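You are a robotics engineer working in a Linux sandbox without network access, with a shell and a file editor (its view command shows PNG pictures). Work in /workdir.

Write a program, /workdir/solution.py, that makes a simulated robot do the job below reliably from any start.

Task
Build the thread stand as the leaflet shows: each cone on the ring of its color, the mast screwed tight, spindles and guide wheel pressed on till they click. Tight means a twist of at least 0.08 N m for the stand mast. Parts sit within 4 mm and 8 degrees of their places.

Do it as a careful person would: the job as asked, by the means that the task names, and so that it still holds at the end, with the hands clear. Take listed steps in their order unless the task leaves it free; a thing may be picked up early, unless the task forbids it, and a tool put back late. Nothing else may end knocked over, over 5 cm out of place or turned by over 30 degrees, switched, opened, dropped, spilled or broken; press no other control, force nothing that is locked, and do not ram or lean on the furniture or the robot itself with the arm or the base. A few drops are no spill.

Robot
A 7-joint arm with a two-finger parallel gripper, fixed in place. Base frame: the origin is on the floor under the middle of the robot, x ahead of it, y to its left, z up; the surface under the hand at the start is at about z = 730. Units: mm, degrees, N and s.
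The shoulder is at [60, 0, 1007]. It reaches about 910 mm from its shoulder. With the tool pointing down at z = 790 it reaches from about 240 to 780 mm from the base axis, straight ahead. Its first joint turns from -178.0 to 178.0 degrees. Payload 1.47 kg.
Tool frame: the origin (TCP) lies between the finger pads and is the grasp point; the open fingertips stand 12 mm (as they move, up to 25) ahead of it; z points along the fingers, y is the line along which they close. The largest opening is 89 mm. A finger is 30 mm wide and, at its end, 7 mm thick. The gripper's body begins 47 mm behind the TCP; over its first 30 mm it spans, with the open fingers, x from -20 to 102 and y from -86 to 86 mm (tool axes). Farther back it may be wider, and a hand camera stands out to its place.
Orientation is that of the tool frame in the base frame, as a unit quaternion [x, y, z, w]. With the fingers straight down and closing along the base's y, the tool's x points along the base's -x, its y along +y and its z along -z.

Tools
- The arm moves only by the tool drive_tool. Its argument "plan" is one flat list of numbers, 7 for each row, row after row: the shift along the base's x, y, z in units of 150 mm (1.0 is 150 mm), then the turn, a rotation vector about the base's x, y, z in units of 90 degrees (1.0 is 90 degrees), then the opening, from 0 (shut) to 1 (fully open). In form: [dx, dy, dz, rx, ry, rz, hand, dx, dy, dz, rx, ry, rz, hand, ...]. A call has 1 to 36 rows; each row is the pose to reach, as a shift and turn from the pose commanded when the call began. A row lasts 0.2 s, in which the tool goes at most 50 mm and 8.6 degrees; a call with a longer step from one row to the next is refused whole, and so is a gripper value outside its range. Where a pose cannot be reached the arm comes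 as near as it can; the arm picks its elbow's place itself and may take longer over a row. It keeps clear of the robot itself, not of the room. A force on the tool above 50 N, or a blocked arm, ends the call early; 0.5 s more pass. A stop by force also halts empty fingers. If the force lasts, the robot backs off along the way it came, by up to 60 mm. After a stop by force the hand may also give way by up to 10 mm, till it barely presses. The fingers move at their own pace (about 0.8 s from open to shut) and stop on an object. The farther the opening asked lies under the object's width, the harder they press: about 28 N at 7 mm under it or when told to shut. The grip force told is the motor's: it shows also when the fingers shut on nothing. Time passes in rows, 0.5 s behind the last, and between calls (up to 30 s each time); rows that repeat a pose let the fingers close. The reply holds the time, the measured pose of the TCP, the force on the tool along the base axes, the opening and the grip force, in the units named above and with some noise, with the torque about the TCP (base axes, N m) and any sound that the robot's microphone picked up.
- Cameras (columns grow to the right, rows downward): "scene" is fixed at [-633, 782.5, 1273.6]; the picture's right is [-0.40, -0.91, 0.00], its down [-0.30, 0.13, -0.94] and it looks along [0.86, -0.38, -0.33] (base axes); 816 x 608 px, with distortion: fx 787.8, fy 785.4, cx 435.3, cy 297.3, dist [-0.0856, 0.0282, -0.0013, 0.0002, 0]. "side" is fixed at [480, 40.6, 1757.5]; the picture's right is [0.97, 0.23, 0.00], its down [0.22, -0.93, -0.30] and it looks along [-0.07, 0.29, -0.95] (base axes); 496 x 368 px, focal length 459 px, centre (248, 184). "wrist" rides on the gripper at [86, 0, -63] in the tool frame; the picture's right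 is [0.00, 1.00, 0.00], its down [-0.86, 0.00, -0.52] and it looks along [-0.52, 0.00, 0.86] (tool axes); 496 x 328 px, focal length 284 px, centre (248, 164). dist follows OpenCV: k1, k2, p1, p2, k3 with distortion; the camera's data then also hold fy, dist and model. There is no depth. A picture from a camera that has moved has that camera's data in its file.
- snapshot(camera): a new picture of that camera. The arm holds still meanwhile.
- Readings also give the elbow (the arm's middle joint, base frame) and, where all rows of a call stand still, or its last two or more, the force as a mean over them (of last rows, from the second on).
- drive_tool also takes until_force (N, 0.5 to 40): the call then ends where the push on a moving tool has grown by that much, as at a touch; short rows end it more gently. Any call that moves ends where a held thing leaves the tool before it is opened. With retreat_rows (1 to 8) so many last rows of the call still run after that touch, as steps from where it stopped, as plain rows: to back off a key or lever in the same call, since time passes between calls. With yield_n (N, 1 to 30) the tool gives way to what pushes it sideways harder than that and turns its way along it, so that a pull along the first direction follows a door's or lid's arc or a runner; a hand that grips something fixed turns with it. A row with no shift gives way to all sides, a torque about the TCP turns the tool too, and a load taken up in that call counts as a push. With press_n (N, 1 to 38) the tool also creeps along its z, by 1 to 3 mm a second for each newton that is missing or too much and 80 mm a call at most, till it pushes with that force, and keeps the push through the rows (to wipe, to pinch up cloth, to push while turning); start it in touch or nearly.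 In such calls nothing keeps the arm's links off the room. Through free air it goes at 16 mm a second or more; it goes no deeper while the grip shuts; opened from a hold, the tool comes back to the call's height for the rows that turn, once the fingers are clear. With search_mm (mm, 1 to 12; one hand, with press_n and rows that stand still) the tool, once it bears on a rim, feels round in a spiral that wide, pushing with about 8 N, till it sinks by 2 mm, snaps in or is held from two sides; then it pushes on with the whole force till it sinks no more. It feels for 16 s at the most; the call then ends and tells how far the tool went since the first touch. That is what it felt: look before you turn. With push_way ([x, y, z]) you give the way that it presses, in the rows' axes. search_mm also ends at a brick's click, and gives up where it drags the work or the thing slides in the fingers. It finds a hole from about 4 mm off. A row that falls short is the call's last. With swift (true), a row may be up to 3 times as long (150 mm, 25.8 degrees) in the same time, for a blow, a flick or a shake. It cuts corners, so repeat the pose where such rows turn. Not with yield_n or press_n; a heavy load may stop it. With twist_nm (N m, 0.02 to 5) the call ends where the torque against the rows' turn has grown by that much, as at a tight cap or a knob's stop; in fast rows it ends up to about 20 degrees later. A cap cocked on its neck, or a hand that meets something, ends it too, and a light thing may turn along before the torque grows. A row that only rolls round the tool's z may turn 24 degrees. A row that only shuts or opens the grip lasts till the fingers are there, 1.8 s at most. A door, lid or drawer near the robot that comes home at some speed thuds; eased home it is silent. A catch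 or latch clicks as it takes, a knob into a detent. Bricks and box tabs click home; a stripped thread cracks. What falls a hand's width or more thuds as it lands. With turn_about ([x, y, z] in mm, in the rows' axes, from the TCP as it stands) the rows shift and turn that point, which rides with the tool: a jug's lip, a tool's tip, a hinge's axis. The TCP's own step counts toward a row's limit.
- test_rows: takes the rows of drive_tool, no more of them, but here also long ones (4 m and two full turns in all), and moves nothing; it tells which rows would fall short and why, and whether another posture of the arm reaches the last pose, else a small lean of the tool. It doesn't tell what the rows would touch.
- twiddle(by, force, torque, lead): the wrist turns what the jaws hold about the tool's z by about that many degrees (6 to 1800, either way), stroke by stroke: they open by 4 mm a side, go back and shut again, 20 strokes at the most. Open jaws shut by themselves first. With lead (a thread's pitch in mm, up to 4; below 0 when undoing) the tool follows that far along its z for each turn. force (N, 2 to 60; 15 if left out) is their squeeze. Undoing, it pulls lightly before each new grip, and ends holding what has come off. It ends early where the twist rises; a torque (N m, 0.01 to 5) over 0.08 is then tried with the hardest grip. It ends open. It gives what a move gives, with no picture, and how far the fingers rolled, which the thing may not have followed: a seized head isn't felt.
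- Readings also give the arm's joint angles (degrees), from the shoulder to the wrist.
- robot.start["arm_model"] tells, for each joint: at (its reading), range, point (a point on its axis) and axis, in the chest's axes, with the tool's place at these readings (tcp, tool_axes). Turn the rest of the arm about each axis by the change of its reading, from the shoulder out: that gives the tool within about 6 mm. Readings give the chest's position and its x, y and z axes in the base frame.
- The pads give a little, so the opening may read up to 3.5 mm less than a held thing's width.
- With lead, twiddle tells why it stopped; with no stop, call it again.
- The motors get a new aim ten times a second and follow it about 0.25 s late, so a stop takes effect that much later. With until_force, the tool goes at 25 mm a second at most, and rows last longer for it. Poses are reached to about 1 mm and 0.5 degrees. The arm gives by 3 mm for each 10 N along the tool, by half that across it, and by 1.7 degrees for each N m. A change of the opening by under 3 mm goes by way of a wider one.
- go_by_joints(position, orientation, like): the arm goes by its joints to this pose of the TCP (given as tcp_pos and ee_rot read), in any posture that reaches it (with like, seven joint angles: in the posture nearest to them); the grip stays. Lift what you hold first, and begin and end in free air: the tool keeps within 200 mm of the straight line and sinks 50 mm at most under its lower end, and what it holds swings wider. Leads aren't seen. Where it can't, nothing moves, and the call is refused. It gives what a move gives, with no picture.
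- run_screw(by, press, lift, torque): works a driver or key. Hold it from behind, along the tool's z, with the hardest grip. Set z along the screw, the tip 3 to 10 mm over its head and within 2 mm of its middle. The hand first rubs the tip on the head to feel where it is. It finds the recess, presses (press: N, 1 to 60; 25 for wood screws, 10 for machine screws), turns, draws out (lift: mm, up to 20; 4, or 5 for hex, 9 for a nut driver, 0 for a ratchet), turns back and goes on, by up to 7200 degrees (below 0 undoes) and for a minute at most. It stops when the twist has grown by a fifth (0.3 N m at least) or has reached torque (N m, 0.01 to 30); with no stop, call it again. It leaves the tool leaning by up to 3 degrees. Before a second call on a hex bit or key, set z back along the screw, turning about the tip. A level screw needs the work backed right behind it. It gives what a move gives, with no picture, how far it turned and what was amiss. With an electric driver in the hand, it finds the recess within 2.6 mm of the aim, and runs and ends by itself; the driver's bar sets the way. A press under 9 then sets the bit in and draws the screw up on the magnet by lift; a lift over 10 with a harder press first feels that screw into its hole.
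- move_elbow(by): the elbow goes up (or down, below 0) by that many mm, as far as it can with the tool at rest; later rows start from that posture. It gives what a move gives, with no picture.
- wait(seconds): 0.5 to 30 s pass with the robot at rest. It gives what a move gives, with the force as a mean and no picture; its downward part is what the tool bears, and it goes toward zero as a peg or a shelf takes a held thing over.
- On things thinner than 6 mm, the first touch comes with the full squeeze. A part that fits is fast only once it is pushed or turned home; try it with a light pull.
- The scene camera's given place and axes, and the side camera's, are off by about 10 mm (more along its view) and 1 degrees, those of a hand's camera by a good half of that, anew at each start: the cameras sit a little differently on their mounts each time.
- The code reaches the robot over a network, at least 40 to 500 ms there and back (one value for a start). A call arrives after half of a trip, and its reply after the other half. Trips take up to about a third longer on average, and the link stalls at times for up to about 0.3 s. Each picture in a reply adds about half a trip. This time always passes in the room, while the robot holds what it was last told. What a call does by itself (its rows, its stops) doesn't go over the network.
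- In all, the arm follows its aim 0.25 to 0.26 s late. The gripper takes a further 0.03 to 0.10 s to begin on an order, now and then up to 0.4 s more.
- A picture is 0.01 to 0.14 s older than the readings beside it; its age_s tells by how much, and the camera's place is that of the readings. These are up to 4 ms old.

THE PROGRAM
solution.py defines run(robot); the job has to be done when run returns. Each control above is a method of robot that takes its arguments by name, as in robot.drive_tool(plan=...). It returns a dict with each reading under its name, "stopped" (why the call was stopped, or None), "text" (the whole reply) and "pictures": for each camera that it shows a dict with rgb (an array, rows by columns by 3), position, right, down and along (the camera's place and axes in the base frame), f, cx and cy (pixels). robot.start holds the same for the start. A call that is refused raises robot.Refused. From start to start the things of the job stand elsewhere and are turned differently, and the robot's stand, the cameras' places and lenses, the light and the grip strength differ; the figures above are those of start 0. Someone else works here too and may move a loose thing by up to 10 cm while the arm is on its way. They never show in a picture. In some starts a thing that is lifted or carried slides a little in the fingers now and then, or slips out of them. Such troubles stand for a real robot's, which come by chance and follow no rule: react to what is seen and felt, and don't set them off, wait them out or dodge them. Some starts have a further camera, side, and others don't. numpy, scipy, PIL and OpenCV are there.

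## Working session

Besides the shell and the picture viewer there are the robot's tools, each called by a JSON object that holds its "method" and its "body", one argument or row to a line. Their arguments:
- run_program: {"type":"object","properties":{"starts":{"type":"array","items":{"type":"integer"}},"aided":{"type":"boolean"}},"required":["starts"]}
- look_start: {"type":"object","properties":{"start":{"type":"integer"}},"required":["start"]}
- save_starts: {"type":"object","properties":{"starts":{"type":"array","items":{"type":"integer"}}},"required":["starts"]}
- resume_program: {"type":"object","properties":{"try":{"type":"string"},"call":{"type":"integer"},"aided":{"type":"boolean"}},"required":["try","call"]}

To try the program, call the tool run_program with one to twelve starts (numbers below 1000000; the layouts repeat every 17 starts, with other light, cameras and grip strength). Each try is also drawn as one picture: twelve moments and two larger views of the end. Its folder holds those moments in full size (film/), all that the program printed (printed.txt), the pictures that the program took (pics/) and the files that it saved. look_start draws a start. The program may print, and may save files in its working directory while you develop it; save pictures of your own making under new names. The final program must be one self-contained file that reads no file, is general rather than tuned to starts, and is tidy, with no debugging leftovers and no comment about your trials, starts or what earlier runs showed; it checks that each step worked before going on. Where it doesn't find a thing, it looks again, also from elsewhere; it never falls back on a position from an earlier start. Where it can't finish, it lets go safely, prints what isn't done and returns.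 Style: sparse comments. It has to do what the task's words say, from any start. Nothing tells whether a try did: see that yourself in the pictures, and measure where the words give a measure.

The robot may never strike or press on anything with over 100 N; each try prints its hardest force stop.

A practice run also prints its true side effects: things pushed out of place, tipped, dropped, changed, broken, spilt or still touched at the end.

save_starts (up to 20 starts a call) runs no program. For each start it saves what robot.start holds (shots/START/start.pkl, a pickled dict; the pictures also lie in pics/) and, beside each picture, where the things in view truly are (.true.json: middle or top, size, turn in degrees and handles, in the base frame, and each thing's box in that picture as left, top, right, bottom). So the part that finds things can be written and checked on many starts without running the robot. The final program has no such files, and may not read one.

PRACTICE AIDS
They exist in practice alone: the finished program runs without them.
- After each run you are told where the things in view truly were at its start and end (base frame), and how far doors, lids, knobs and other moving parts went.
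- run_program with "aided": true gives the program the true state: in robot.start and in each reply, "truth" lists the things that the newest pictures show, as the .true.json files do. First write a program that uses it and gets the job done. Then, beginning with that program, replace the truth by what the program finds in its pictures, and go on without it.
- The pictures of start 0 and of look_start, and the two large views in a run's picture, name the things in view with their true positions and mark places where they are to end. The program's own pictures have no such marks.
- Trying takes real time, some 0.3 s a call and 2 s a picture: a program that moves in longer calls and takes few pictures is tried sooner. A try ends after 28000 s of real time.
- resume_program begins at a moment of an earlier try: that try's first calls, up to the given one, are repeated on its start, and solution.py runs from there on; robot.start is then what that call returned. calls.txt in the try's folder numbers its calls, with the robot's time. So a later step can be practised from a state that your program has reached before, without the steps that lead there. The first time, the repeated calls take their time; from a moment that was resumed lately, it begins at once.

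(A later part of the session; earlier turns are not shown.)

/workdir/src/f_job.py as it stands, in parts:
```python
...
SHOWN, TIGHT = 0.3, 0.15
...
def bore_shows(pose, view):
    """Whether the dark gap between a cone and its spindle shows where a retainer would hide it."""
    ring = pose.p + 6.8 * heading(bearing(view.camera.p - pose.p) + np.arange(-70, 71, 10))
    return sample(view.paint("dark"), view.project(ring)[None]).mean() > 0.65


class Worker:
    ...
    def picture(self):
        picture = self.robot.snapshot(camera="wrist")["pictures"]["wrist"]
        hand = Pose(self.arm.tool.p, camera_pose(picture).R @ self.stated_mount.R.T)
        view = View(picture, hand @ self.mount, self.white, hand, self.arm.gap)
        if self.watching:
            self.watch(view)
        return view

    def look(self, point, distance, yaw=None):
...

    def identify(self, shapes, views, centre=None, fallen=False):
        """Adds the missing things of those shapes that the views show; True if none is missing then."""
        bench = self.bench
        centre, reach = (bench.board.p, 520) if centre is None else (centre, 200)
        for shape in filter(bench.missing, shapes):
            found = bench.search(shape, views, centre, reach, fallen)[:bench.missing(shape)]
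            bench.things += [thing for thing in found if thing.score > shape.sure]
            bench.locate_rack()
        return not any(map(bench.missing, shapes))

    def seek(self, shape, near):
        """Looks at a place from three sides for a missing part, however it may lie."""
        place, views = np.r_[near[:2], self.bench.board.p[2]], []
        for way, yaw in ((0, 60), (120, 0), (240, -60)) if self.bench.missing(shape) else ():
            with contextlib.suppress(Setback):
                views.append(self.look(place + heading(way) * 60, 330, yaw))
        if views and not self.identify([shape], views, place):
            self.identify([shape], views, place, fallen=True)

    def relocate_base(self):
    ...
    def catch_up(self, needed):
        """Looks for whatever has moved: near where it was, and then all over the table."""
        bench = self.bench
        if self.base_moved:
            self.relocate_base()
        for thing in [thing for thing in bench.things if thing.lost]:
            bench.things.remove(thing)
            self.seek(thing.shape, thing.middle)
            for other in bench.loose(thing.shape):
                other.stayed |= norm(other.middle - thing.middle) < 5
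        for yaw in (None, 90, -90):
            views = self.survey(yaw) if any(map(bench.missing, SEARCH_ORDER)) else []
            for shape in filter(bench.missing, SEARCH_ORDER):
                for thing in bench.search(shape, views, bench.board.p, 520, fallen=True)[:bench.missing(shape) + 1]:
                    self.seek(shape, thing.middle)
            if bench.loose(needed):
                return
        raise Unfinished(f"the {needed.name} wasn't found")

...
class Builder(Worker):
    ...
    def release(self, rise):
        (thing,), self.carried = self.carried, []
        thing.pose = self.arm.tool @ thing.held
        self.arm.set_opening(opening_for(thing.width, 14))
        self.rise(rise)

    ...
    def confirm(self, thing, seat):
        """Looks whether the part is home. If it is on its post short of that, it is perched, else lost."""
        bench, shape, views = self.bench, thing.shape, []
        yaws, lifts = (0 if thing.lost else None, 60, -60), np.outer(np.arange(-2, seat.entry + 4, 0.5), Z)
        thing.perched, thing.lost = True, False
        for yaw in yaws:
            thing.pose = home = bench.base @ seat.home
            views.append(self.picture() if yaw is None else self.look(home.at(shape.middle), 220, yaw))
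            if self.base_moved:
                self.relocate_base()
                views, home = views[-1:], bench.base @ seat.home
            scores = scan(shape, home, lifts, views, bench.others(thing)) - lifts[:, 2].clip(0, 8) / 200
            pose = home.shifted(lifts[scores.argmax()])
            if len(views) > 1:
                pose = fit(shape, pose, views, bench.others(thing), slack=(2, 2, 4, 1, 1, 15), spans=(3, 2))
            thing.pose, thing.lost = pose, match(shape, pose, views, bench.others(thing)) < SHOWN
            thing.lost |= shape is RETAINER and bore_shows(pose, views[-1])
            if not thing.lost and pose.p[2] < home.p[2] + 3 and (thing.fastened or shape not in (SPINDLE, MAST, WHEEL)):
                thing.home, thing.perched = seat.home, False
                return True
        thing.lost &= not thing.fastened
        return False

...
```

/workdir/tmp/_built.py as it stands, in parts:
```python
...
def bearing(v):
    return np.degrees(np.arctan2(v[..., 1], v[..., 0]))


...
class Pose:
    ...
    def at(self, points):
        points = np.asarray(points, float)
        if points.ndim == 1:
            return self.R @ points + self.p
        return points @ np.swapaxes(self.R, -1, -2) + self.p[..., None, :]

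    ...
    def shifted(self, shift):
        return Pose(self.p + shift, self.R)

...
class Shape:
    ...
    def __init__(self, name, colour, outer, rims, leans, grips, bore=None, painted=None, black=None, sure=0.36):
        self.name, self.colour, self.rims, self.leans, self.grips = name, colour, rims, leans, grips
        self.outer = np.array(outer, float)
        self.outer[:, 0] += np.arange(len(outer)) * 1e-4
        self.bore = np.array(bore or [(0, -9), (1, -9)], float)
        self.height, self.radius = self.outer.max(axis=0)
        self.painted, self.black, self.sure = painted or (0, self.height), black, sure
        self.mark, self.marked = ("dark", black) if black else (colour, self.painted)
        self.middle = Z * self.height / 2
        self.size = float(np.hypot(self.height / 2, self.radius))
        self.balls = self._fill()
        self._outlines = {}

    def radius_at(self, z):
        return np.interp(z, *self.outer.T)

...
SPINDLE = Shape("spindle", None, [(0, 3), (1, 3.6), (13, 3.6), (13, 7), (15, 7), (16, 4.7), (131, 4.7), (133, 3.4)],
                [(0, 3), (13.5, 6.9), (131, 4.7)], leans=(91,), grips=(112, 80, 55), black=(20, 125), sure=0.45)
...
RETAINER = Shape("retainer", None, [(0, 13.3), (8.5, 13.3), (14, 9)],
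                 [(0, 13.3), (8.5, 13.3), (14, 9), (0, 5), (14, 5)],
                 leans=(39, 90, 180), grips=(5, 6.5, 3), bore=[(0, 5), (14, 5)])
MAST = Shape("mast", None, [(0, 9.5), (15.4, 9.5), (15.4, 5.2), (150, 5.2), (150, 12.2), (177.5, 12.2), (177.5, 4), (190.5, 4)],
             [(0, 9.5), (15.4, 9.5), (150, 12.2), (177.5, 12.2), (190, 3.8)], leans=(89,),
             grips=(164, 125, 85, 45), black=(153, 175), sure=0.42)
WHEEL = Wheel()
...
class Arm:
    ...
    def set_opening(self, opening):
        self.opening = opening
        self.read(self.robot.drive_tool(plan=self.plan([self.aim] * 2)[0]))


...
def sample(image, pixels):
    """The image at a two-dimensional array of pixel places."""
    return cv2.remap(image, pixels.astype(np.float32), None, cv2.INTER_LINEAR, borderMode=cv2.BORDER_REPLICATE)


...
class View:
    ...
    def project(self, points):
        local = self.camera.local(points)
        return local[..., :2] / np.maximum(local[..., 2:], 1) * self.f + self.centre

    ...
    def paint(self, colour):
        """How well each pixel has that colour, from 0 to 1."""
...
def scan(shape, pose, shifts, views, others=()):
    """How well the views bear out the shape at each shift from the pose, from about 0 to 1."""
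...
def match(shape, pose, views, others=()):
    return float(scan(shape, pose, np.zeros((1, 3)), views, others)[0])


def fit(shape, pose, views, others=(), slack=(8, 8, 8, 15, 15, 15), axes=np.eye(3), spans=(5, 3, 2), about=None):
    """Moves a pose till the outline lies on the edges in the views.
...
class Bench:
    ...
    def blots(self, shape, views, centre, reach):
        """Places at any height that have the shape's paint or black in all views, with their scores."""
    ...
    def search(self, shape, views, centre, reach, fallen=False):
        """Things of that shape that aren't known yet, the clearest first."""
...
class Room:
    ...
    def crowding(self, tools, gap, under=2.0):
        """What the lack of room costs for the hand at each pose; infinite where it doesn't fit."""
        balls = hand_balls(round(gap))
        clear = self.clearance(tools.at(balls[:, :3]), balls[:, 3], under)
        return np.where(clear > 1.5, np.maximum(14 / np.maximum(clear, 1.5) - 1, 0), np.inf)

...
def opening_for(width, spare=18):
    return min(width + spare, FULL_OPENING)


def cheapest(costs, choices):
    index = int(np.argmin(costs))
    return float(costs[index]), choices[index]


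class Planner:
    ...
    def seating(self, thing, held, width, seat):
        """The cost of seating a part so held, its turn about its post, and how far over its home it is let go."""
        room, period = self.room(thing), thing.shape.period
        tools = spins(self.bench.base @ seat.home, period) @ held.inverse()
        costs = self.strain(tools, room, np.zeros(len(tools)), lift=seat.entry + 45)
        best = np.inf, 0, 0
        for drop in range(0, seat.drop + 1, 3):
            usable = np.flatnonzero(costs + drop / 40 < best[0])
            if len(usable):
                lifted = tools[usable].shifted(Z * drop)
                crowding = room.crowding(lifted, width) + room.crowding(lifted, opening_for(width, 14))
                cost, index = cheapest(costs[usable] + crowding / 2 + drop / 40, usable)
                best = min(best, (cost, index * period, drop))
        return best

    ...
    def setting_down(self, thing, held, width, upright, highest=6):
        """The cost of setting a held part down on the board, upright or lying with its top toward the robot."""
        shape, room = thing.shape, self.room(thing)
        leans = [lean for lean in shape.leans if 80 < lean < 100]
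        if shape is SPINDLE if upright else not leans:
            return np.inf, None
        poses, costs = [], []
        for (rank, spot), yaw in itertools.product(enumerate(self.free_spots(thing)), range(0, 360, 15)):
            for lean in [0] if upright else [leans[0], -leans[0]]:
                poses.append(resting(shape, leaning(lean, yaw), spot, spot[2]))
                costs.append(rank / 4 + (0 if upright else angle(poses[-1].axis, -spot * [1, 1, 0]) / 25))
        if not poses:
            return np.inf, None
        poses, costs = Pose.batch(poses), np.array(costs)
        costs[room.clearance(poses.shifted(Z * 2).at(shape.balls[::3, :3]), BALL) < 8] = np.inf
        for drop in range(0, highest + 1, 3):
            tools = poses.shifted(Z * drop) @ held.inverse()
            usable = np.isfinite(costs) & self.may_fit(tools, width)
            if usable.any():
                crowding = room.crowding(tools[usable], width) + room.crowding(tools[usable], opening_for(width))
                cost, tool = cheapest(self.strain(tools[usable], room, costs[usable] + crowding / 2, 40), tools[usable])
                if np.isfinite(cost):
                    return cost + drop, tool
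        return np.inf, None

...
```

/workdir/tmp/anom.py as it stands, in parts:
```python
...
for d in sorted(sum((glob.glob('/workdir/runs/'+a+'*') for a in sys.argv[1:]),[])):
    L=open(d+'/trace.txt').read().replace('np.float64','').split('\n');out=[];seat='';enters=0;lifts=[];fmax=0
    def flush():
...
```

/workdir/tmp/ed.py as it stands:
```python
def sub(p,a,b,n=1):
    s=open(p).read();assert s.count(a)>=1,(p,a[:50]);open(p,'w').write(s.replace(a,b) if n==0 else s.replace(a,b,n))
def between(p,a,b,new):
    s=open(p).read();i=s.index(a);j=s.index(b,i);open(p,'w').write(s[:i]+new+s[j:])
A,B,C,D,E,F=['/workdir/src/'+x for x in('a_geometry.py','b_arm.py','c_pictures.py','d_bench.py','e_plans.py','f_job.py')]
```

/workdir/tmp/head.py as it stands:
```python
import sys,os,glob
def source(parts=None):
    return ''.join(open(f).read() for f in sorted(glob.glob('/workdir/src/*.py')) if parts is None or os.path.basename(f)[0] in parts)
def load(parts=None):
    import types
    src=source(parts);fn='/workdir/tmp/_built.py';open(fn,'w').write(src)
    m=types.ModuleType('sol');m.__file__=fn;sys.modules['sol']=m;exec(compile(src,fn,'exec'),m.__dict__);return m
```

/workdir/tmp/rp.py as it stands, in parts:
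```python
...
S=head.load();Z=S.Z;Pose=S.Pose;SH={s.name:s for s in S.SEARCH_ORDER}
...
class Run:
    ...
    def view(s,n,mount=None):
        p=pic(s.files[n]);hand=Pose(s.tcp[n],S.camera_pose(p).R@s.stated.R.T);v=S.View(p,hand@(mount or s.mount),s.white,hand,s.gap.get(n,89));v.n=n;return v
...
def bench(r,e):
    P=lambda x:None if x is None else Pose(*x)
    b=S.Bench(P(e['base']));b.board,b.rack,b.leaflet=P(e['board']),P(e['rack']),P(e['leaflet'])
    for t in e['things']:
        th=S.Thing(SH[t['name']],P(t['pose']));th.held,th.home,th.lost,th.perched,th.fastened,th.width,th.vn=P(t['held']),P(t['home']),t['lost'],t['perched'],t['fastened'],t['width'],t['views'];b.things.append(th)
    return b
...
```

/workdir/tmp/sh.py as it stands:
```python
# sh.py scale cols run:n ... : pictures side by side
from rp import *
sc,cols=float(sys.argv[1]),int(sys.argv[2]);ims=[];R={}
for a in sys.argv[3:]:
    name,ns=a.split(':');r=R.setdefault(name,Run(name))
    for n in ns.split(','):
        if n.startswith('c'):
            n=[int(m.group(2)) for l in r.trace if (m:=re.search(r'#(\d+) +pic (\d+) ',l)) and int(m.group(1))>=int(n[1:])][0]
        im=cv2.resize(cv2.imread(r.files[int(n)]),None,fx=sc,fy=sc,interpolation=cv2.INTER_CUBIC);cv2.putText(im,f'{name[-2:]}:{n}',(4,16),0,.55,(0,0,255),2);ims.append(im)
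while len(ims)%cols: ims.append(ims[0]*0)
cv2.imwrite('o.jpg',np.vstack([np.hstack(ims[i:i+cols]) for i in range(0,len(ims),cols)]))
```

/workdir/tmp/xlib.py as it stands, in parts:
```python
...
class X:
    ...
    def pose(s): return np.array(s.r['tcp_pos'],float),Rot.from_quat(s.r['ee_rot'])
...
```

```bash
cd /workdir; sed 's/np.float64//g; s/  */ /g' runs/027_start82/trace.txt | awk '/#525 picked/{p=1} /#540 ==== /{p=0} p' | cut -c1-230; echo; sed 's/np.float64//g; s/  */ /g' runs/027_start83/trace.txt | awk '/#381 picked/{p=1} /#409/{p=0} p' | cut -c1-250; cd tmp; python3 sh.py 1.0 3 027_start82:100,101,102,103,104,105 027_start83:75,76,77,78,79,81
```

```text
1112.8 #525 picked mast cost 18.7 width 10.4 gap 10.8 tool tilt 18 [-125.7 0.0 21.9] lean 90.0
1120.9 #527 drive 32 follow<travel<deliver<install [355.4, 470.4, 925.3] F [0.9, 0.1, -1.4] gap 10.8 J3 35 J7 -119 
1120.9 #527 held [-125.7 0.0 21.9] lean 90.0
1120.9 #528 pic 100 picture<measure<deliver<install
1120.9 #528 measured [-125.6 -1.1 21.8] lean 90.0
1123.7 #529 drive 5 {'until_force': 4} follow<move<enter<deliver [356.3, 472.8, 908.1] F [-0.1, 0.0, -0.8] gap 10.8 J3 34 J7 -119 
1124.9 #530 drive 1 follow<align<enter<deliver [357.5, 472.9, 908.2] F [0.9, -0.6, -0.8] gap 10.8 J3 34 J7 -119 
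1127.9 #531 drive 10 {'press_n': 5} press<push<enter<deliver [356.2, 472.1, 895.8] F [-2.6, -5.4, 5.1] gap 10.8 J3 34 J7 -120 
1129.9 #532 drive 2 set_opening<release<deliver<install [356.2, 472.0, 895.8] F [0.2, 0.3, -0.8] gap 24.6 J3 34 J7 -120 
1131.7 #533 drive 3 follow<move<rise<release [357.7, 471.7, 943.4] F [-0.6, -1.0, -0.9] gap 24.6 J3 36 J7 -117 
1131.7 #534 pic 101 picture<confirm<install<persist
1139.2 #536 drive 23 follow<travel<look<confirm [337.9, 471.5, 1012.8] F [-0.3, -0.3, -0.3] gap 0.0 J3 22 J7 -56 
1139.2 #537 pic 102 picture<look<confirm<install
1145.8 #539 drive 20 follow<travel<look<confirm [328.5, 481.2, 1013.2] F [-0.3, -0.1, -0.7] gap 0.0 J3 11 J7 63 
1145.8 #540 pic 103 picture<look<confirm<install
1145.8 #540 confirm False lift 6.1 lost True
1145.8 #540 installed False

 655.5 #381 picked mast cost 11.2 width 10.4 gap 11.0 tool tilt 68 [49.7 -0.0 131.4] lean -29.7
 662.3 #383 drive 29 follow<travel<deliver<install [391.0, 491.8, 939.1] F [-0.9, 0.3, -0.6] gap 11.0 J3 0 J7 -60 
 662.3 #383 held [49.7 -0.0 131.4] lean -29.7
 662.3 #384 pic 74 picture<measure<deliver<install
 662.3 #384 measured [50.1 -0.1 131.1] lean -30.0
 664.6 #385 drive 5 {'until_force': 4} follow<move<enter<deliver [391.1, 493.3, 920.8] F [0.0, -0.3, -0.8] gap 11.0 J3 0 J7 -60 
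 667.2 #386 drive 10 {'press_n': 5} press<push<enter<deliver [391.3, 492.7, 908.6] F [-0.4, -1.4, 2.7] gap 11.0 J3 0 J7 -59 
 668.6 #387 drive 2 set_opening<release<deliver<install [391.5, 493.7, 906.4] F [-0.3, -0.4, 0.1] gap 24.6 J3 0 J7 -59 
 669.8 #388 drive 3 follow<move<rise<release [391.2, 493.5, 955.9] F [-0.7, -0.2, -0.3] gap 25.0 J3 1 J7 -61 
 669.8 #389 pic 75 picture<confirm<install<persist
 674.3 #391 drive 15 follow<travel<look<confirm [367.5, 411.1, 975.6] F [-0.2, -0.2, -0.5] gap 24.6 J3 1 J7 -62 
 674.3 #392 pic 76 picture<look<confirm<install
 679.8 #394 drive 20 follow<travel<look<confirm [395.5, 481.9, 997.6] F [-0.3, 0.3, -1.4] gap 24.6 J3 -1 J7 60 
 679.8 #395 pic 77 picture<look<confirm<install
 684.9 #397 drive 19 follow<travel<look<relocate_base [398.7, 487.1, 965.3] F [-0.1, -0.2, -0.1] gap 24.6 J3 16 J7 -54 
 684.9 #398 pic 78 picture<look<relocate_base<confirm
 688.6 #400 drive 19 follow<travel<look<relocate_base [413.4, 481.6, 980.3] F [0.5, 0.4, 0.0] gap 0.0 J3 2 J7 25 stopped in row 13: the held thing left the tool; the commanded pose is now the measured one 
 690.2 #401 drive 5 follow<retrace<travel<look [407.3, 484.2, 973.7] F [-0.2, -0.3, 0.1] gap 0.0 J3 7 J7 -4 
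 690.2 #401 !! relocate_base Setback the arm met something on its way
 690.2 #401 !! confirm Setback the arm met something on its way
 690.2 #401 !! confirm Setback the arm met something on its way
 690.2 #401 !! install Setback the arm met something on its way
 691.9 #402 drive 5 follow<move<rise<persist [407.8, 484.1, 1032.8] F [0.5, -0.7, -0.6] gap 0.0 J3 7 J7 -5 
 691.9 #402 ==== install 15 mast
 691.9 #402 LOST mast [406.6 477.5 765.0] tilt 0.0@0
 695.2 #404 drive 12 follow<travel<look<relocate_base [398.3, 485.7, 964.7] F [-0.2, -0.4, -0.5] gap 0.0 J3 16 J7 -54 
 695.2 #405 pic 79 picture<look<relocate_base<catch_up
 700.4 #407 drive 20 follow<travel<look<relocate_base [397.9, 452.3, 963.5] F [-0.7, 0.2, 0.7] gap 0.0 J3 3 J7 59 
 700.4 #408 pic 80 picture<look<relocate_base<catch_up
 700.4 #408 RELOCATED base [402.4 473.5 761.0] tilt 0.0@35 yaw 43.2
 705.8 #410 drive 19 follow<travel<look<seek [454.3, 500.8, 982.3] F [-0.9, 0.7, -0.1] gap 0.0 J3 14 J7 -53 
 705.8 #411 pic 81 picture<look<seek<catch_up
 709.2 #413 drive 11 follow<travel<look<seek [343.0, 480.7, 976.6] F [0.5, 0.1, -1.0] gap 0.0 J3 12 J7 1 
 709.2 #414 pic 82 picture<look<seek<catch_up
 713.0 #416 drive 13 follow<travel<look<seek [402.8, 426.4, 983.3] F [-0.2, -0.3, -0.1] gap 0.0 J3 5 J7 59 
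 713.0 #417 pic 83 picture<look<seek<catch_up
 713.0 #417 identify ['mast'] {} False [('felt pad', '[415.7 417.0 761.0] tilt 0.0@35', 0.76)]
 713.0 #417 identify ['mast'] {'fallen': True} False [('felt pad', '[415.7 417.0 761.0] tilt 0.0@35', 0.76)]
 746.8 #419 drive 14 follow<travel<look<survey [211.0, 381.2, 1006.1] F [0.1, -0.8, -0.1] gap 0.0 J3 7 J7 -3 
 746.8 #420 pic 84 picture<look<survey<catch_up
 749.5 #422 drive 8 follow<travel<look<survey [84.7, 518.4, 1006.1] F [-1.8, 0.7, -0.6] gap 0.0 J3 19 J7 -1 
 749.5 #423 pic 85 picture<look<survey<catch_up
 752.3 #425 drive 8 follow<travel<look<survey [213.2, 655.3, 1005.8] F [-0.7, 0.4, 0.6] gap 0.0 J3 15 J7 5 
 752.3 #426 pic 86 picture<look<survey<catch_up
 754.8 #428 drive 6 follow<travel<look<survey [311.6, 733.6, 991.4] F [0.2, -0.8, -1.0] gap 0.0 J3 9 J7 5 
 754.8 #429 pic 87 picture<look<survey<catch_up
 758.2 #431 drive 8 follow<travel<look<survey [400.0, 585.3, 1007.6] F [-0.2, 0.3, -1.0] gap 0.0 J3 8 J7 3 
 758.2 #432 pic 88 picture<look<survey<catch_up
 760.9 #434 drive 8 follow<travel<look<survey [523.3, 460.5, 1007.1] F [0.4, 1.0, 0.1] gap 0.0 J3 3 J7 1 
 760.9 #435 pic 89 picture<look<survey<catch_up
 763.9 #437 drive 8 follow<travel<look<survey [649.8, 313.2, 1006.8] F [0.5, 0.2, 0.0] gap 0.0 J3 -2 J7 0 
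 763.9 #438 pic 90 picture<look<survey<catch_up
 767.0 #440 drive 10 follow<travel<look<survey [460.9, 137.6, 1006.6] F [-0.4, 0.7, 0.6] gap 0.0 J3 -8 J7 4 
 767.0 #441 pic 91 picture<look<survey<catch_up
 769.4 #443 drive 6 follow<travel<look<survey [325.9, 263.0, 1006.7] F [-0.7, 0.8, 0.4] gap 0.0 J3 2 J7 0 
 769.4 #444 pic 92 picture<look<survey<catch_up
 803.1 #446 drive 14 follow<travel<look<seek [235.9, 405.5, 981.8] F [0.1, 0.3, 0.4] gap 0.0 J3 4 J7 -57 
 803.1 #447 pic 93 picture<look<seek<catch_up
 806.2 #449 drive 10 follow<travel<look<seek [146.0, 383.0, 976.8] F [0.4, 0.0, 1.6] gap 0.0 J3 12 J7 -7 
 806.2 #450 pic 94 picture<look<seek<catch_up
 809.8 #452 drive 12 follow<travel<look<seek [186.8, 345.3, 983.1] F [-0.2, -0.6, 0.5] gap 0.0 J3 22 J7 49 
 809.8 #453 pic 95 picture<look<seek<catch_up
 809.8 #453 identify ['mast'] {} False [('felt pad', '[415.7 417.0 761.0] tilt 0.0@35', 0.76)]
 809.8 #453 identify ['mast'] {'fallen': True} False [('felt pad', '[415.7 417.0 761.0] tilt 0.0@35', 0.76)]
 834.8 #455 drive 16 follow<travel<look<seek [452.5, 479.8, 980.9] F [0.4, -0.2, -0.3] gap 0.0 J3 16 J7 -52 
 834.8 #456 pic 96 picture<look<seek<catch_up
 838.0 #458 drive 10 follow<travel<look<seek [367.8, 492.8, 976.8] F [0.7, -0.6, -0.4] gap 0.0 J3 14 J7 2 
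 838.0 #459 pic 97 picture<look<seek<catch_up
 841.9 #461 drive 13 follow<travel<look<seek [428.5, 436.6, 981.7] F [-0.1, -0.4, -0.2] gap 0.0 J3 2 J7 58 
 841.9 #462 pic 98 picture<look<seek<catch_up
 841.9 #462 identify ['mast'] {} False [('felt pad', '[415.7 417.0 761.0] tilt 0.0@35', 0.76)]
 841.9 #462 identify ['mast'] {'fallen': True} False [('felt pad', '[415.7 417.0 761.0] tilt 0.0@35', 0.76)]
 873.0 #464 drive 26 follow<travel<look<survey [202.7, 443.5, 1009.9] F [0.3, -0.4, -0.4] gap 0.0 J3 22 J7 -86 
 873.0 #465 pic 99 picture<look<survey<catch_up
 875.7 #467 drive 8 follow<travel<look<survey [58.1, 575.4, 1010.5] F [-0.1, 0.2, 0.5] gap 0.0 J3 32 J7 -78 
 875.7 #468 pic 100 picture<look<survey<catch_up
 878.2 #470 drive 7 follow<travel<look<survey [183.5, 668.7, 1006.3] F [-0.3, 0.8, -0.5] gap 0.0 J3 24 J7 -79 
 878.2 #471 pic 101 picture<look<survey<catch_up
 880.6 #473 drive 6 follow<travel<look<survey [271.4, 711.4, 973.5] F [-0.3, -1.1, 0.5] gap 0.0 J3 20 J7 -75 
 880.6 #474 pic 102 picture<look<survey<catch_up
 883.3 #476 drive 7 follow<travel<look<survey [377.3, 607.6, 1005.5] F [-0.8, -1.1, 0.2] gap 0.0 J3 19 J7 -80 
 883.3 #477 pic 103 picture<look<survey<catch_up
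 886.1 #479 drive 8 follow<travel<look<survey [508.3, 488.1, 1005.9] F [0.0, -0.8, -0.5] gap 0.0 J3 16 J7 -81 
 886.1 #480 pic 104 picture<look<survey<catch_up
 888.5 #482 drive 6 follow<travel<look<survey [641.0, 344.2, 1004.7] F [0.4, -0.6, -0.2] gap 0.0 J3 10 J7 -83 
 888.5 #483 pic 105 picture<look<survey<catch_up
 891.3 #485 drive 8 follow<travel<look<survey [504.6, 183.3, 1010.2] F [0.1, -0.7, -0.7] gap 0.0 J3 5 J7 -86 
 891.3 #486 pic 106 picture<look<survey<catch_up
 894.2 #488 drive 9 follow<travel<look<survey [342.2, 324.5, 1010.5] F [-0.2, 0.5, -0.2] gap 0.0 J3 18 J7 -87 
 894.2 #489 pic 107 picture<look<survey<catch_up
 926.7 #491 drive 8 follow<travel<look<seek [403.9, 501.9, 980.0] F [0.9, -0.2, -0.4] gap 0.0 J3 22 J7 -51 
 926.7 #492 pic 108 picture<look<seek<catch_up
 929.9 #494 drive 10 follow<travel<look<seek [322.4, 516.0, 977.6] F [1.2, -0.3, -0.1] gap 0.0 J3 20 J7 3 
 929.9 #495 pic 109 picture<look<seek<catch_up
 933.7 #497 drive 13 follow<travel<look<seek [378.8, 464.3, 982.7] F [0.1, -0.5, -0.5] gap 0.0 J3 12 J7 60 
 933.7 #498 pic 110 picture<look<seek<catch_up
 933.7 #498 identify ['mast'] {} False [('felt pad', '[415.7 417.0 761.0] tilt 0.0@35', 0.76)]
 933.7 #498 identify ['mast'] {'fallen': True} False [('felt pad', '[415.7 417.0 761.0] tilt 0.0@35', 0.76)]
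 968.7 #500 drive 20 follow<travel<look<seek [373.7, 545.7, 981.1] F [0.0, -0.1, 0.1] gap 0.0 J3 26 J7 -49 
 968.7 #501 pic 111 picture<look<seek<catch_up
 971.8 #503 drive 10 follow<travel<look<seek [294.1, 560.4, 976.4] F [-0.8, 0.1, 0.9] gap 0.0 J3 23 J7 6 
 971.8 #504 pic 112 picture<look<seek<catch_up
 975.4 #506 drive 12 follow<travel<look<seek [346.4, 513.5, 982.3] F [0.3, 0.0, 0.4] gap 0.0 J3 13 J7 61 
 975.4 #507 pic 113 picture<look<seek<catch_up
 975.4 #507 identify ['mast'] {} False [('felt pad', '[415.7 417.0 761.0] tilt 0.0@35', 0.76)]
 975.4 #507 identify ['mast'] {'fallen': True} False [('felt pad', '[415.7 417.0 761.0] tilt 0.0@35', 0.76)]
1007.8 #509 drive 7 follow<travel<look<survey [271.1, 425.0, 1009.3] F [1.0, -0.1, 0.2] gap 0.0 J3 12 J7 85 
1007.8 #510 pic 114 picture<look<survey<catch_up
1010.4 #512 drive 8 follow<travel<look<survey [130.4, 579.2, 1011.4] F [-0.2, 0.1, 0.2] gap 0.0 J3 22 J7 91 
1010.4 #513 pic 115 picture<look<survey<catch_up
1012.9 #515 drive 7 follow<travel<look<survey [254.6, 659.9, 1007.1] F [0.6, 1.0, 0.9] gap 0.0 J3 17 J7 92 
1012.9 #516 pic 116 picture<look<survey<catch_up
1015.4 #518 drive 6 follow<travel<look<survey [340.1, 695.6, 977.8] F [-0.3, 0.2, 0.8] gap 0.0 J3 15 J7 93 
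1015.4 #519 pic 117 picture<look<survey<catch_up
1018.0 #521 drive 7 follow<travel<look<survey [443.2, 577.3, 1008.9] F [0.8, 0.4, 1.0] gap 0.0 J3 11 J7 90 
1018.0 #522 pic 118 picture<look<survey<catch_up
1020.7 #524 drive 8 follow<travel<look<survey [563.0, 443.9, 1007.1] F [0.0, 0.1, 0.0] gap 0.0 J3 6 J7 88 
1020.7 #525 pic 119 picture<look<survey<catch_up
1024.2 #527 drive 8 follow<travel<look<survey [681.0, 286.0, 1007.3] F [0.5, 0.0, 0.1] gap 0.0 J3 0 J7 87 
1024.2 #528 pic 120 picture<look<survey<catch_up
1027.1 #530 drive 9 follow<travel<look<survey [532.5, 119.8, 1010.4] F [0.4, -0.4, -0.3] gap 0.0 J3 -3 J7 86 
1027.1 #531 pic 121 picture<look<survey<catch_up
1030.6 #533 drive 8 follow<travel<look<survey [399.5, 277.5, 1010.8] F [0.5, -0.1, -0.2] gap 0.0 J3 9 J7 84 
1030.6 #534 pic 122 picture<look<survey<catch_up
1066.7 #536 drive 25 follow<travel<look<seek [434.6, 535.1, 981.9] F [0.5, 0.3, -0.6] gap 0.0 J3 27 J7 -49 
1066.7 #537 pic 123 picture<look<seek<catch_up
1070.1 #539 drive 11 follow<travel<look<seek [327.4, 514.6, 976.2] F [-0.9, 1.0, 0.3] gap 0.0 J3 26 J7 4 
1070.1 #540 pic 124 picture<look<seek<catch_up
1073.9 #542 drive 13 follow<travel<look<seek [382.9, 463.7, 981.8] F [-0.4, -1.2, -0.1] gap 0.0 J3 17 J7 61 
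1073.9 #543 pic 125 picture<look<seek<catch_up
1073.9 #543 identify ['mast'] {} False [('felt pad', '[415.7 417.0 761.0] tilt 0.0@35', 0.76)]
1073.9 #543 identify ['mast'] {'fallen': True} False [('felt pad', '[415.7 417.0 761.0] tilt 0.0@35', 0.76)]
1097.3 #545 drive 17 follow<travel<look<seek [598.8, 470.4, 971.1] F [0.4, 0.1, -0.3] gap 0.0 J3 26 J7 -47 
1097.3 #546 pic 126 picture<look<seek<catch_up
1100.5 #548 drive 11 follow<travel<look<seek [538.5, 511.5, 976.1] F [0.3, 0.3, -1.0] gap 0.0 J3 18 J7 7 
1100.5 #549 pic 127 picture<look<seek<catch_up
1104.1 #551 drive 12 follow<travel<look<seek [574.0, 415.6, 981.9] F [-0.2, -0.5, 0.7] gap 0.0 J3 6 J7 60 
1104.1 #552 pic 128 picture<look<seek<catch_up
1104.1 #552 identify ['mast'] {} False [('felt pad', '[415.7 417.0 761.0] tilt 0.0@35', 0.76)]
1104.1 #552 identify ['mast'] {'fallen': True} False [('felt pad', '[415.7 417.0 761.0] tilt 0.0@35', 0.76)]
1104.1 #552 !! catch_up Unfinished the mast wasn't found
1104.1 #552 !! catch_up Unfinished the mast wasn't found
1104.1 #552 !! install Unfinished the mast wasn't found
1124.0 #553 drive 4 follow<move<rise<rise_to [575.0, 415.8, 1068.0] F [-0.3, 0.3, -0.2] gap 0.0 J3 6 J7 59 
1124.0 #553 cpu 466.380598949
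```

View /workdir/tmp/o.jpg

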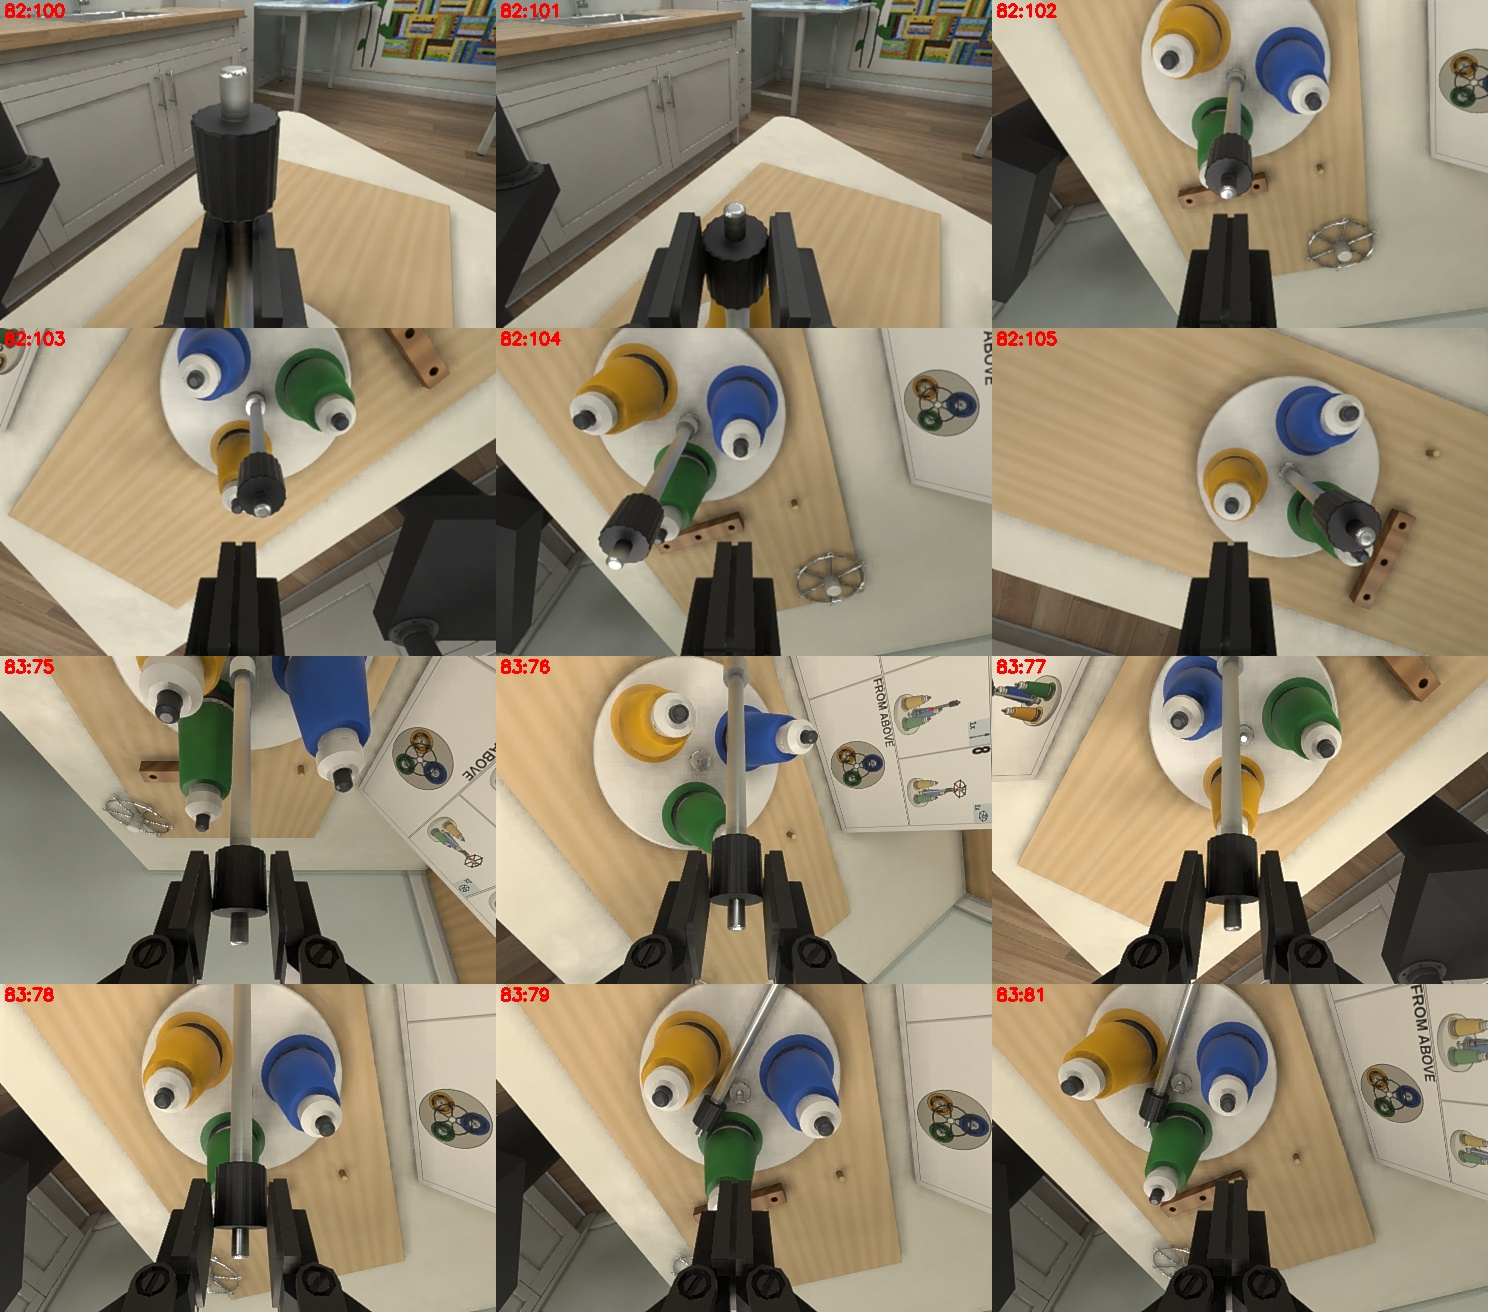

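```bash
cd /workdir/tmp; export OMP_NUM_THREADS=1 OPENBLAS_NUM_THREADS=1; cat > t51.py <<'E'
from rp import *
r=Run('027_start83')
e=[e for e in r.ev['list'] if e['kind']=='withdraw'][0];b=bench(r,e)
print([(t.shape.name,t.lost) for t in b.things if t.home is None])
for ns in ((81,82,83),(96,97,98),(108,109,110)):
    views=[r.view(n) for n in ns]
    c=np.array([406.6,477.5,741])
    h=sorted(b.blots(S.MAST,views,c,200),key=lambda p:-p[0])[:8]
    print([(round(float(s),2),p.round()) for s,p in h])
    for t in b.search(S.MAST,views,c,200,True): print('  ',t.middle,t.pose.tilt,S.bearing(t.pose.axis),round(t.score,2))
print(b.base.p)
E
python3 t51.py; grep -n 'mast' ../runs/027_start83/*.json 2>/dev/null | head; ls ../runs/027_start83
```

```text
[('guide wheel', np.False_)]
[(0.66, array([384., 452., 777.])), (0.4, array([207., 278., 777.])), (0.34, array([294., 406., 855.])), (0.29, array([606., 530., 777.])), (0.27, array([207., 376., 837.])), (0.25, array([207., 332., 807.])), (0.23, array([291., 278., 771.])), (0.23, array([252., 278., 741.]))]
   [388.4 513.2 772.2] 88.9999237275428 -95.41542400404398 0.41
   [568.1 544.9 848.8] 147.53428742071918 -22.470264916245505 0.21
   [203.3 328.5 741.2] 89.00002398578246 -55.53527486263174 0.15
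   [265.9 353.5 868. ] 112.33600901386757 161.68148846222832 0.13
   [360.6 384.9 752.2] 88.9999942964702 142.99966472017724 0.09
[(0.66, array([387., 454., 777.])), (0.44, array([207., 278., 759.])), (0.4, array([300., 278., 801.])), (0.39, array([606., 526., 777.])), (0.37, array([351., 278., 819.])), (0.3, array([564., 530., 837.])), (0.26, array([207., 326., 783.])), (0.25, array([207., 376., 819.]))]
   [388.4 513.2 772.2] 88.99995911434327 -95.44586850864002 0.41
   [526.9 536.9 893.6] 146.62668043188944 -11.067818640727966 0.25
   [229.9 304.8 741.2] 88.99999203439269 143.5948706982423 0.09
   [265.6 236.9 835.7] 132.06503883802023 45.33356170743816 0.06
   [368.9 324.2 870.2] 47.84460230708343 71.49781295583553 0.05
[(0.67, array([381., 448., 777.])), (0.38, array([324., 278., 801.])), (0.37, array([606., 526., 771.])), (0.33, array([267., 278., 759.])), (0.3, array([207., 278., 765.])), (0.26, array([207., 340., 801.])), (0.25, array([207., 368., 819.])), (0.24, array([399., 584., 765.]))]
   [388.  513.3 772.2] 88.99990724234617 -95.08539957794497 0.4
   [562.7 539.9 828.9] 139.69012152171032 -16.579562484736886 0.33
   [233.7 302.8 800.4] 133.8879739677281 -138.33348685699883 0.18
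   [254.8 230.4 741.2] 89.00000830289522 129.27062847996845 0.15
   [222.1 375.4 840. ] 132.86008715338787 -119.29774579605277 0.1
[402.4 473.5 761. ]
calls.txt
events.pkl
film
film.png
pics
printed.txt
solution.py
trace.txt
```

```bash
cd /workdir/tmp; export OMP_NUM_THREADS=1 OPENBLAS_NUM_THREADS=1; cat > e50.py <<'E'
from ed import *
sub(F,'''    return sample(view.paint("dark"), view.project(ring)[None]).mean() > 0.65
''','''    brightness = view.rgb.max(axis=2)
    return np.median(sample(brightness, view.project(ring)[None])) < 0.5 * np.percentile(brightness, 80)
''')
sub(A,'''        self.middle = Z * self.height / 2
        self.size''','''        self.middle = Z * self.height / 2
        self.head = 2 * self.radius_at(np.linspace(0.7, 1, 30) * self.height).max()
        self.size''')
sub(E,'''def cheapest(''','''def letting_go(shape, width):
    """The opening with which the fingers come up clear of the part's head."""
    return opening_for(max(width, shape.head), 14)


def cheapest(''')
sub(E,'room.crowding(lifted, opening_for(width, 14))','room.crowding(lifted, letting_go(thing.shape, width))')
sub(E,'room.crowding(tools[usable], opening_for(width))','room.crowding(tools[usable], letting_go(shape, width))')
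sub(F,'self.arm.set_opening(opening_for(thing.width, 14))','self.arm.set_opening(letting_go(thing.shape, thing.width))')
sub(F,'''        for yaw in yaws:
            thing.pose = home = bench.base @ seat.home
''','''        for yaw in yaws:
            self.base_moved |= thing.lost and yaw == yaws[-1]
            thing.pose = home = bench.base @ seat.home
''')
sub(F,'def identify(self, shapes, views, centre=None, fallen=False):','def identify(self, shapes, views, centre=None, fallen=False, leniency=0.0):')
sub(F,'if thing.score > shape.sure]','if thing.score > shape.sure - leniency]')
sub(F,'def seek(self, shape, near):','def seek(self, shape, near, leniency=0.0):')
sub(F,'self.identify([shape], views, place, fallen=True)','self.identify([shape], views, place, True, leniency)')
sub(F,'        for yaw in (None, 90, -90):\n','        for yaw, leniency in ((None, 0.02), (90, 0.05), (-90, 0.08)):\n')
sub(F,'''                    self.seek(shape, thing.middle)
            if bench''','''                    self.seek(shape, thing.middle, leniency)
            if bench''')
E
python3 e50.py; cd ..; python3 - <<'E'
import sys;sys.path.insert(0,'tmp');import head
S=head.load()
for s in S.SEARCH_ORDER: print(s.name,s.head)
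E
grep -n 'thing.perched, thing.lost = True, False' -B4 -A22 src/f_job.py
```

```text
blue cone 42.35701748923698
gold cone 42.35701748923698
green cone 42.35701748923698
cone holder 24.574346732444276
felt pad 54.0
mast 24.4
spindle 9.4
guide wheel 21.6
retainer 24.567247140961076
520-    def confirm(self, thing, seat):
521-        """Looks whether the part is home. If it is on its post short of that, it is perched, else lost."""
522-        bench, shape, views = self.bench, thing.shape, []
523-        yaws, lifts = (0 if thing.lost else None, 60, -60), np.outer(np.arange(-2, seat.entry + 4, 0.5), Z)
524:        thing.perched, thing.lost = True, False
525-        for yaw in yaws:
526-            self.base_moved |= thing.lost and yaw == yaws[-1]
527-            thing.pose = home = bench.base @ seat.home
528-            views.append(self.picture() if yaw is None else self.look(home.at(shape.middle), 220, yaw))
529-            if self.base_moved:
530-                self.relocate_base()
531-                views, home = views[-1:], bench.base @ seat.home
532-            scores = scan(shape, home, lifts, views, bench.others(thing)) - lifts[:, 2].clip(0, 8) / 200
533-            pose = home.shifted(lifts[scores.argmax()])
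534-            if len(views) > 1:
535-                pose = fit(shape, pose, views, bench.others(thing), slack=(2, 2, 4, 1, 1, 15), spans=(3, 2))
536-            thing.pose, thing.lost = pose, match(shape, pose, views, bench.others(thing)) < SHOWN
537-            thing.lost |= shape is RETAINER and bore_shows(pose, views[-1])
538-            if not thing.lost and pose.p[2] < home.p[2] + 3 and (thing.fastened or shape not in (SPINDLE, MAST, WHEEL)):
539-                thing.home, thing.perched = seat.home, False
540-                return True
541-        thing.lost &= not thing.fastened
542-        return False
543-
544-    def withdraw(self):
545-        """Sets down what is still held, and takes the hand clear of everything."""
546-        if self.bench is None:
```

```bash
cd /workdir/tmp; export OMP_NUM_THREADS=1 OPENBLAS_NUM_THREADS=1; cat > e51.py <<'E'
from ed import *
between(F,'        thing.perched, thing.lost = True, False\n','    def withdraw','''        thing.perched, thing.lost, seen = True, False, True
        for yaw in yaws:
            self.base_moved |= not seen and yaw == yaws[-1]
            thing.pose = home = bench.base @ seat.home
            views.append(self.picture() if yaw is None else self.look(home.at(shape.middle), 220, yaw))
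            if self.base_moved:
                self.relocate_base()
                views, home = views[-1:], bench.base @ seat.home
            others = bench.others(thing)
            scores = scan(shape, home, lifts, views, others) - lifts[:, 2].clip(0, 8) / 200
            pose = home.shifted(lifts[scores.argmax()])
            if yaw != yaws[0]:
                pose = fit(shape, pose, views, others, slack=(2, 2, 4, 1, 1, 15), spans=(3, 2))
            thing.pose, seen = pose, match(shape, pose, views, others) > SHOWN
            seen &= not (shape is RETAINER and bore_shows(home, views[-1]))
            if seen and pose.p[2] < home.p[2] + 3 and (thing.fastened or shape not in (SPINDLE, MAST, WHEEL)):
                thing.home, thing.perched = seat.home, False
                return True
        thing.lost = not (seen or thing.fastened)
        return False

''')
E
cat ed.py; python3 e51.py; sed -n 518,548p ../src/f_job.py
```

```text
def sub(p,a,b,n=1):
    s=open(p).read();assert s.count(a)>=1,(p,a[:50]);open(p,'w').write(s.replace(a,b) if n==0 else s.replace(a,b,n))
def between(p,a,b,new):
    s=open(p).read();i=s.index(a);j=s.index(b,i);open(p,'w').write(s[:i]+new+s[j:])
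A,B,C,D,E,F=['/workdir/src/'+x for x in('a_geometry.py','b_arm.py','c_pictures.py','d_bench.py','e_plans.py','f_job.py')]
        self.release(50)

    def confirm(self, thing, seat):
        """Looks whether the part is home. If it is on its post short of that, it is perched, else lost."""
        bench, shape, views = self.bench, thing.shape, []
        yaws, lifts = (0 if thing.lost else None, 60, -60), np.outer(np.arange(-2, seat.entry + 4, 0.5), Z)
        thing.perched, thing.lost, seen = True, False, True
        for yaw in yaws:
            self.base_moved |= not seen and yaw == yaws[-1]
            thing.pose = home = bench.base @ seat.home
            views.append(self.picture() if yaw is None else self.look(home.at(shape.middle), 220, yaw))
            if self.base_moved:
                self.relocate_base()
                views, home = views[-1:], bench.base @ seat.home
            others = bench.others(thing)
            scores = scan(shape, home, lifts, views, others) - lifts[:, 2].clip(0, 8) / 200
            pose = home.shifted(lifts[scores.argmax()])
            if yaw != yaws[0]:
                pose = fit(shape, pose, views, others, slack=(2, 2, 4, 1, 1, 15), spans=(3, 2))
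            thing.pose, seen = pose, match(shape, pose, views, others) > SHOWN
            seen &= not (shape is RETAINER and bore_shows(home, views[-1]))
            if seen and pose.p[2] < home.p[2] + 3 and (thing.fastened or shape not in (SPINDLE, MAST, WHEEL)):
                thing.home, thing.perched = seat.home, False
                return True
        thing.lost = not (seen or thing.fastened)
        return False

    def withdraw(self):
        """Sets down what is still held, and takes the hand clear of everything."""
        if self.bench is None:
            return
```

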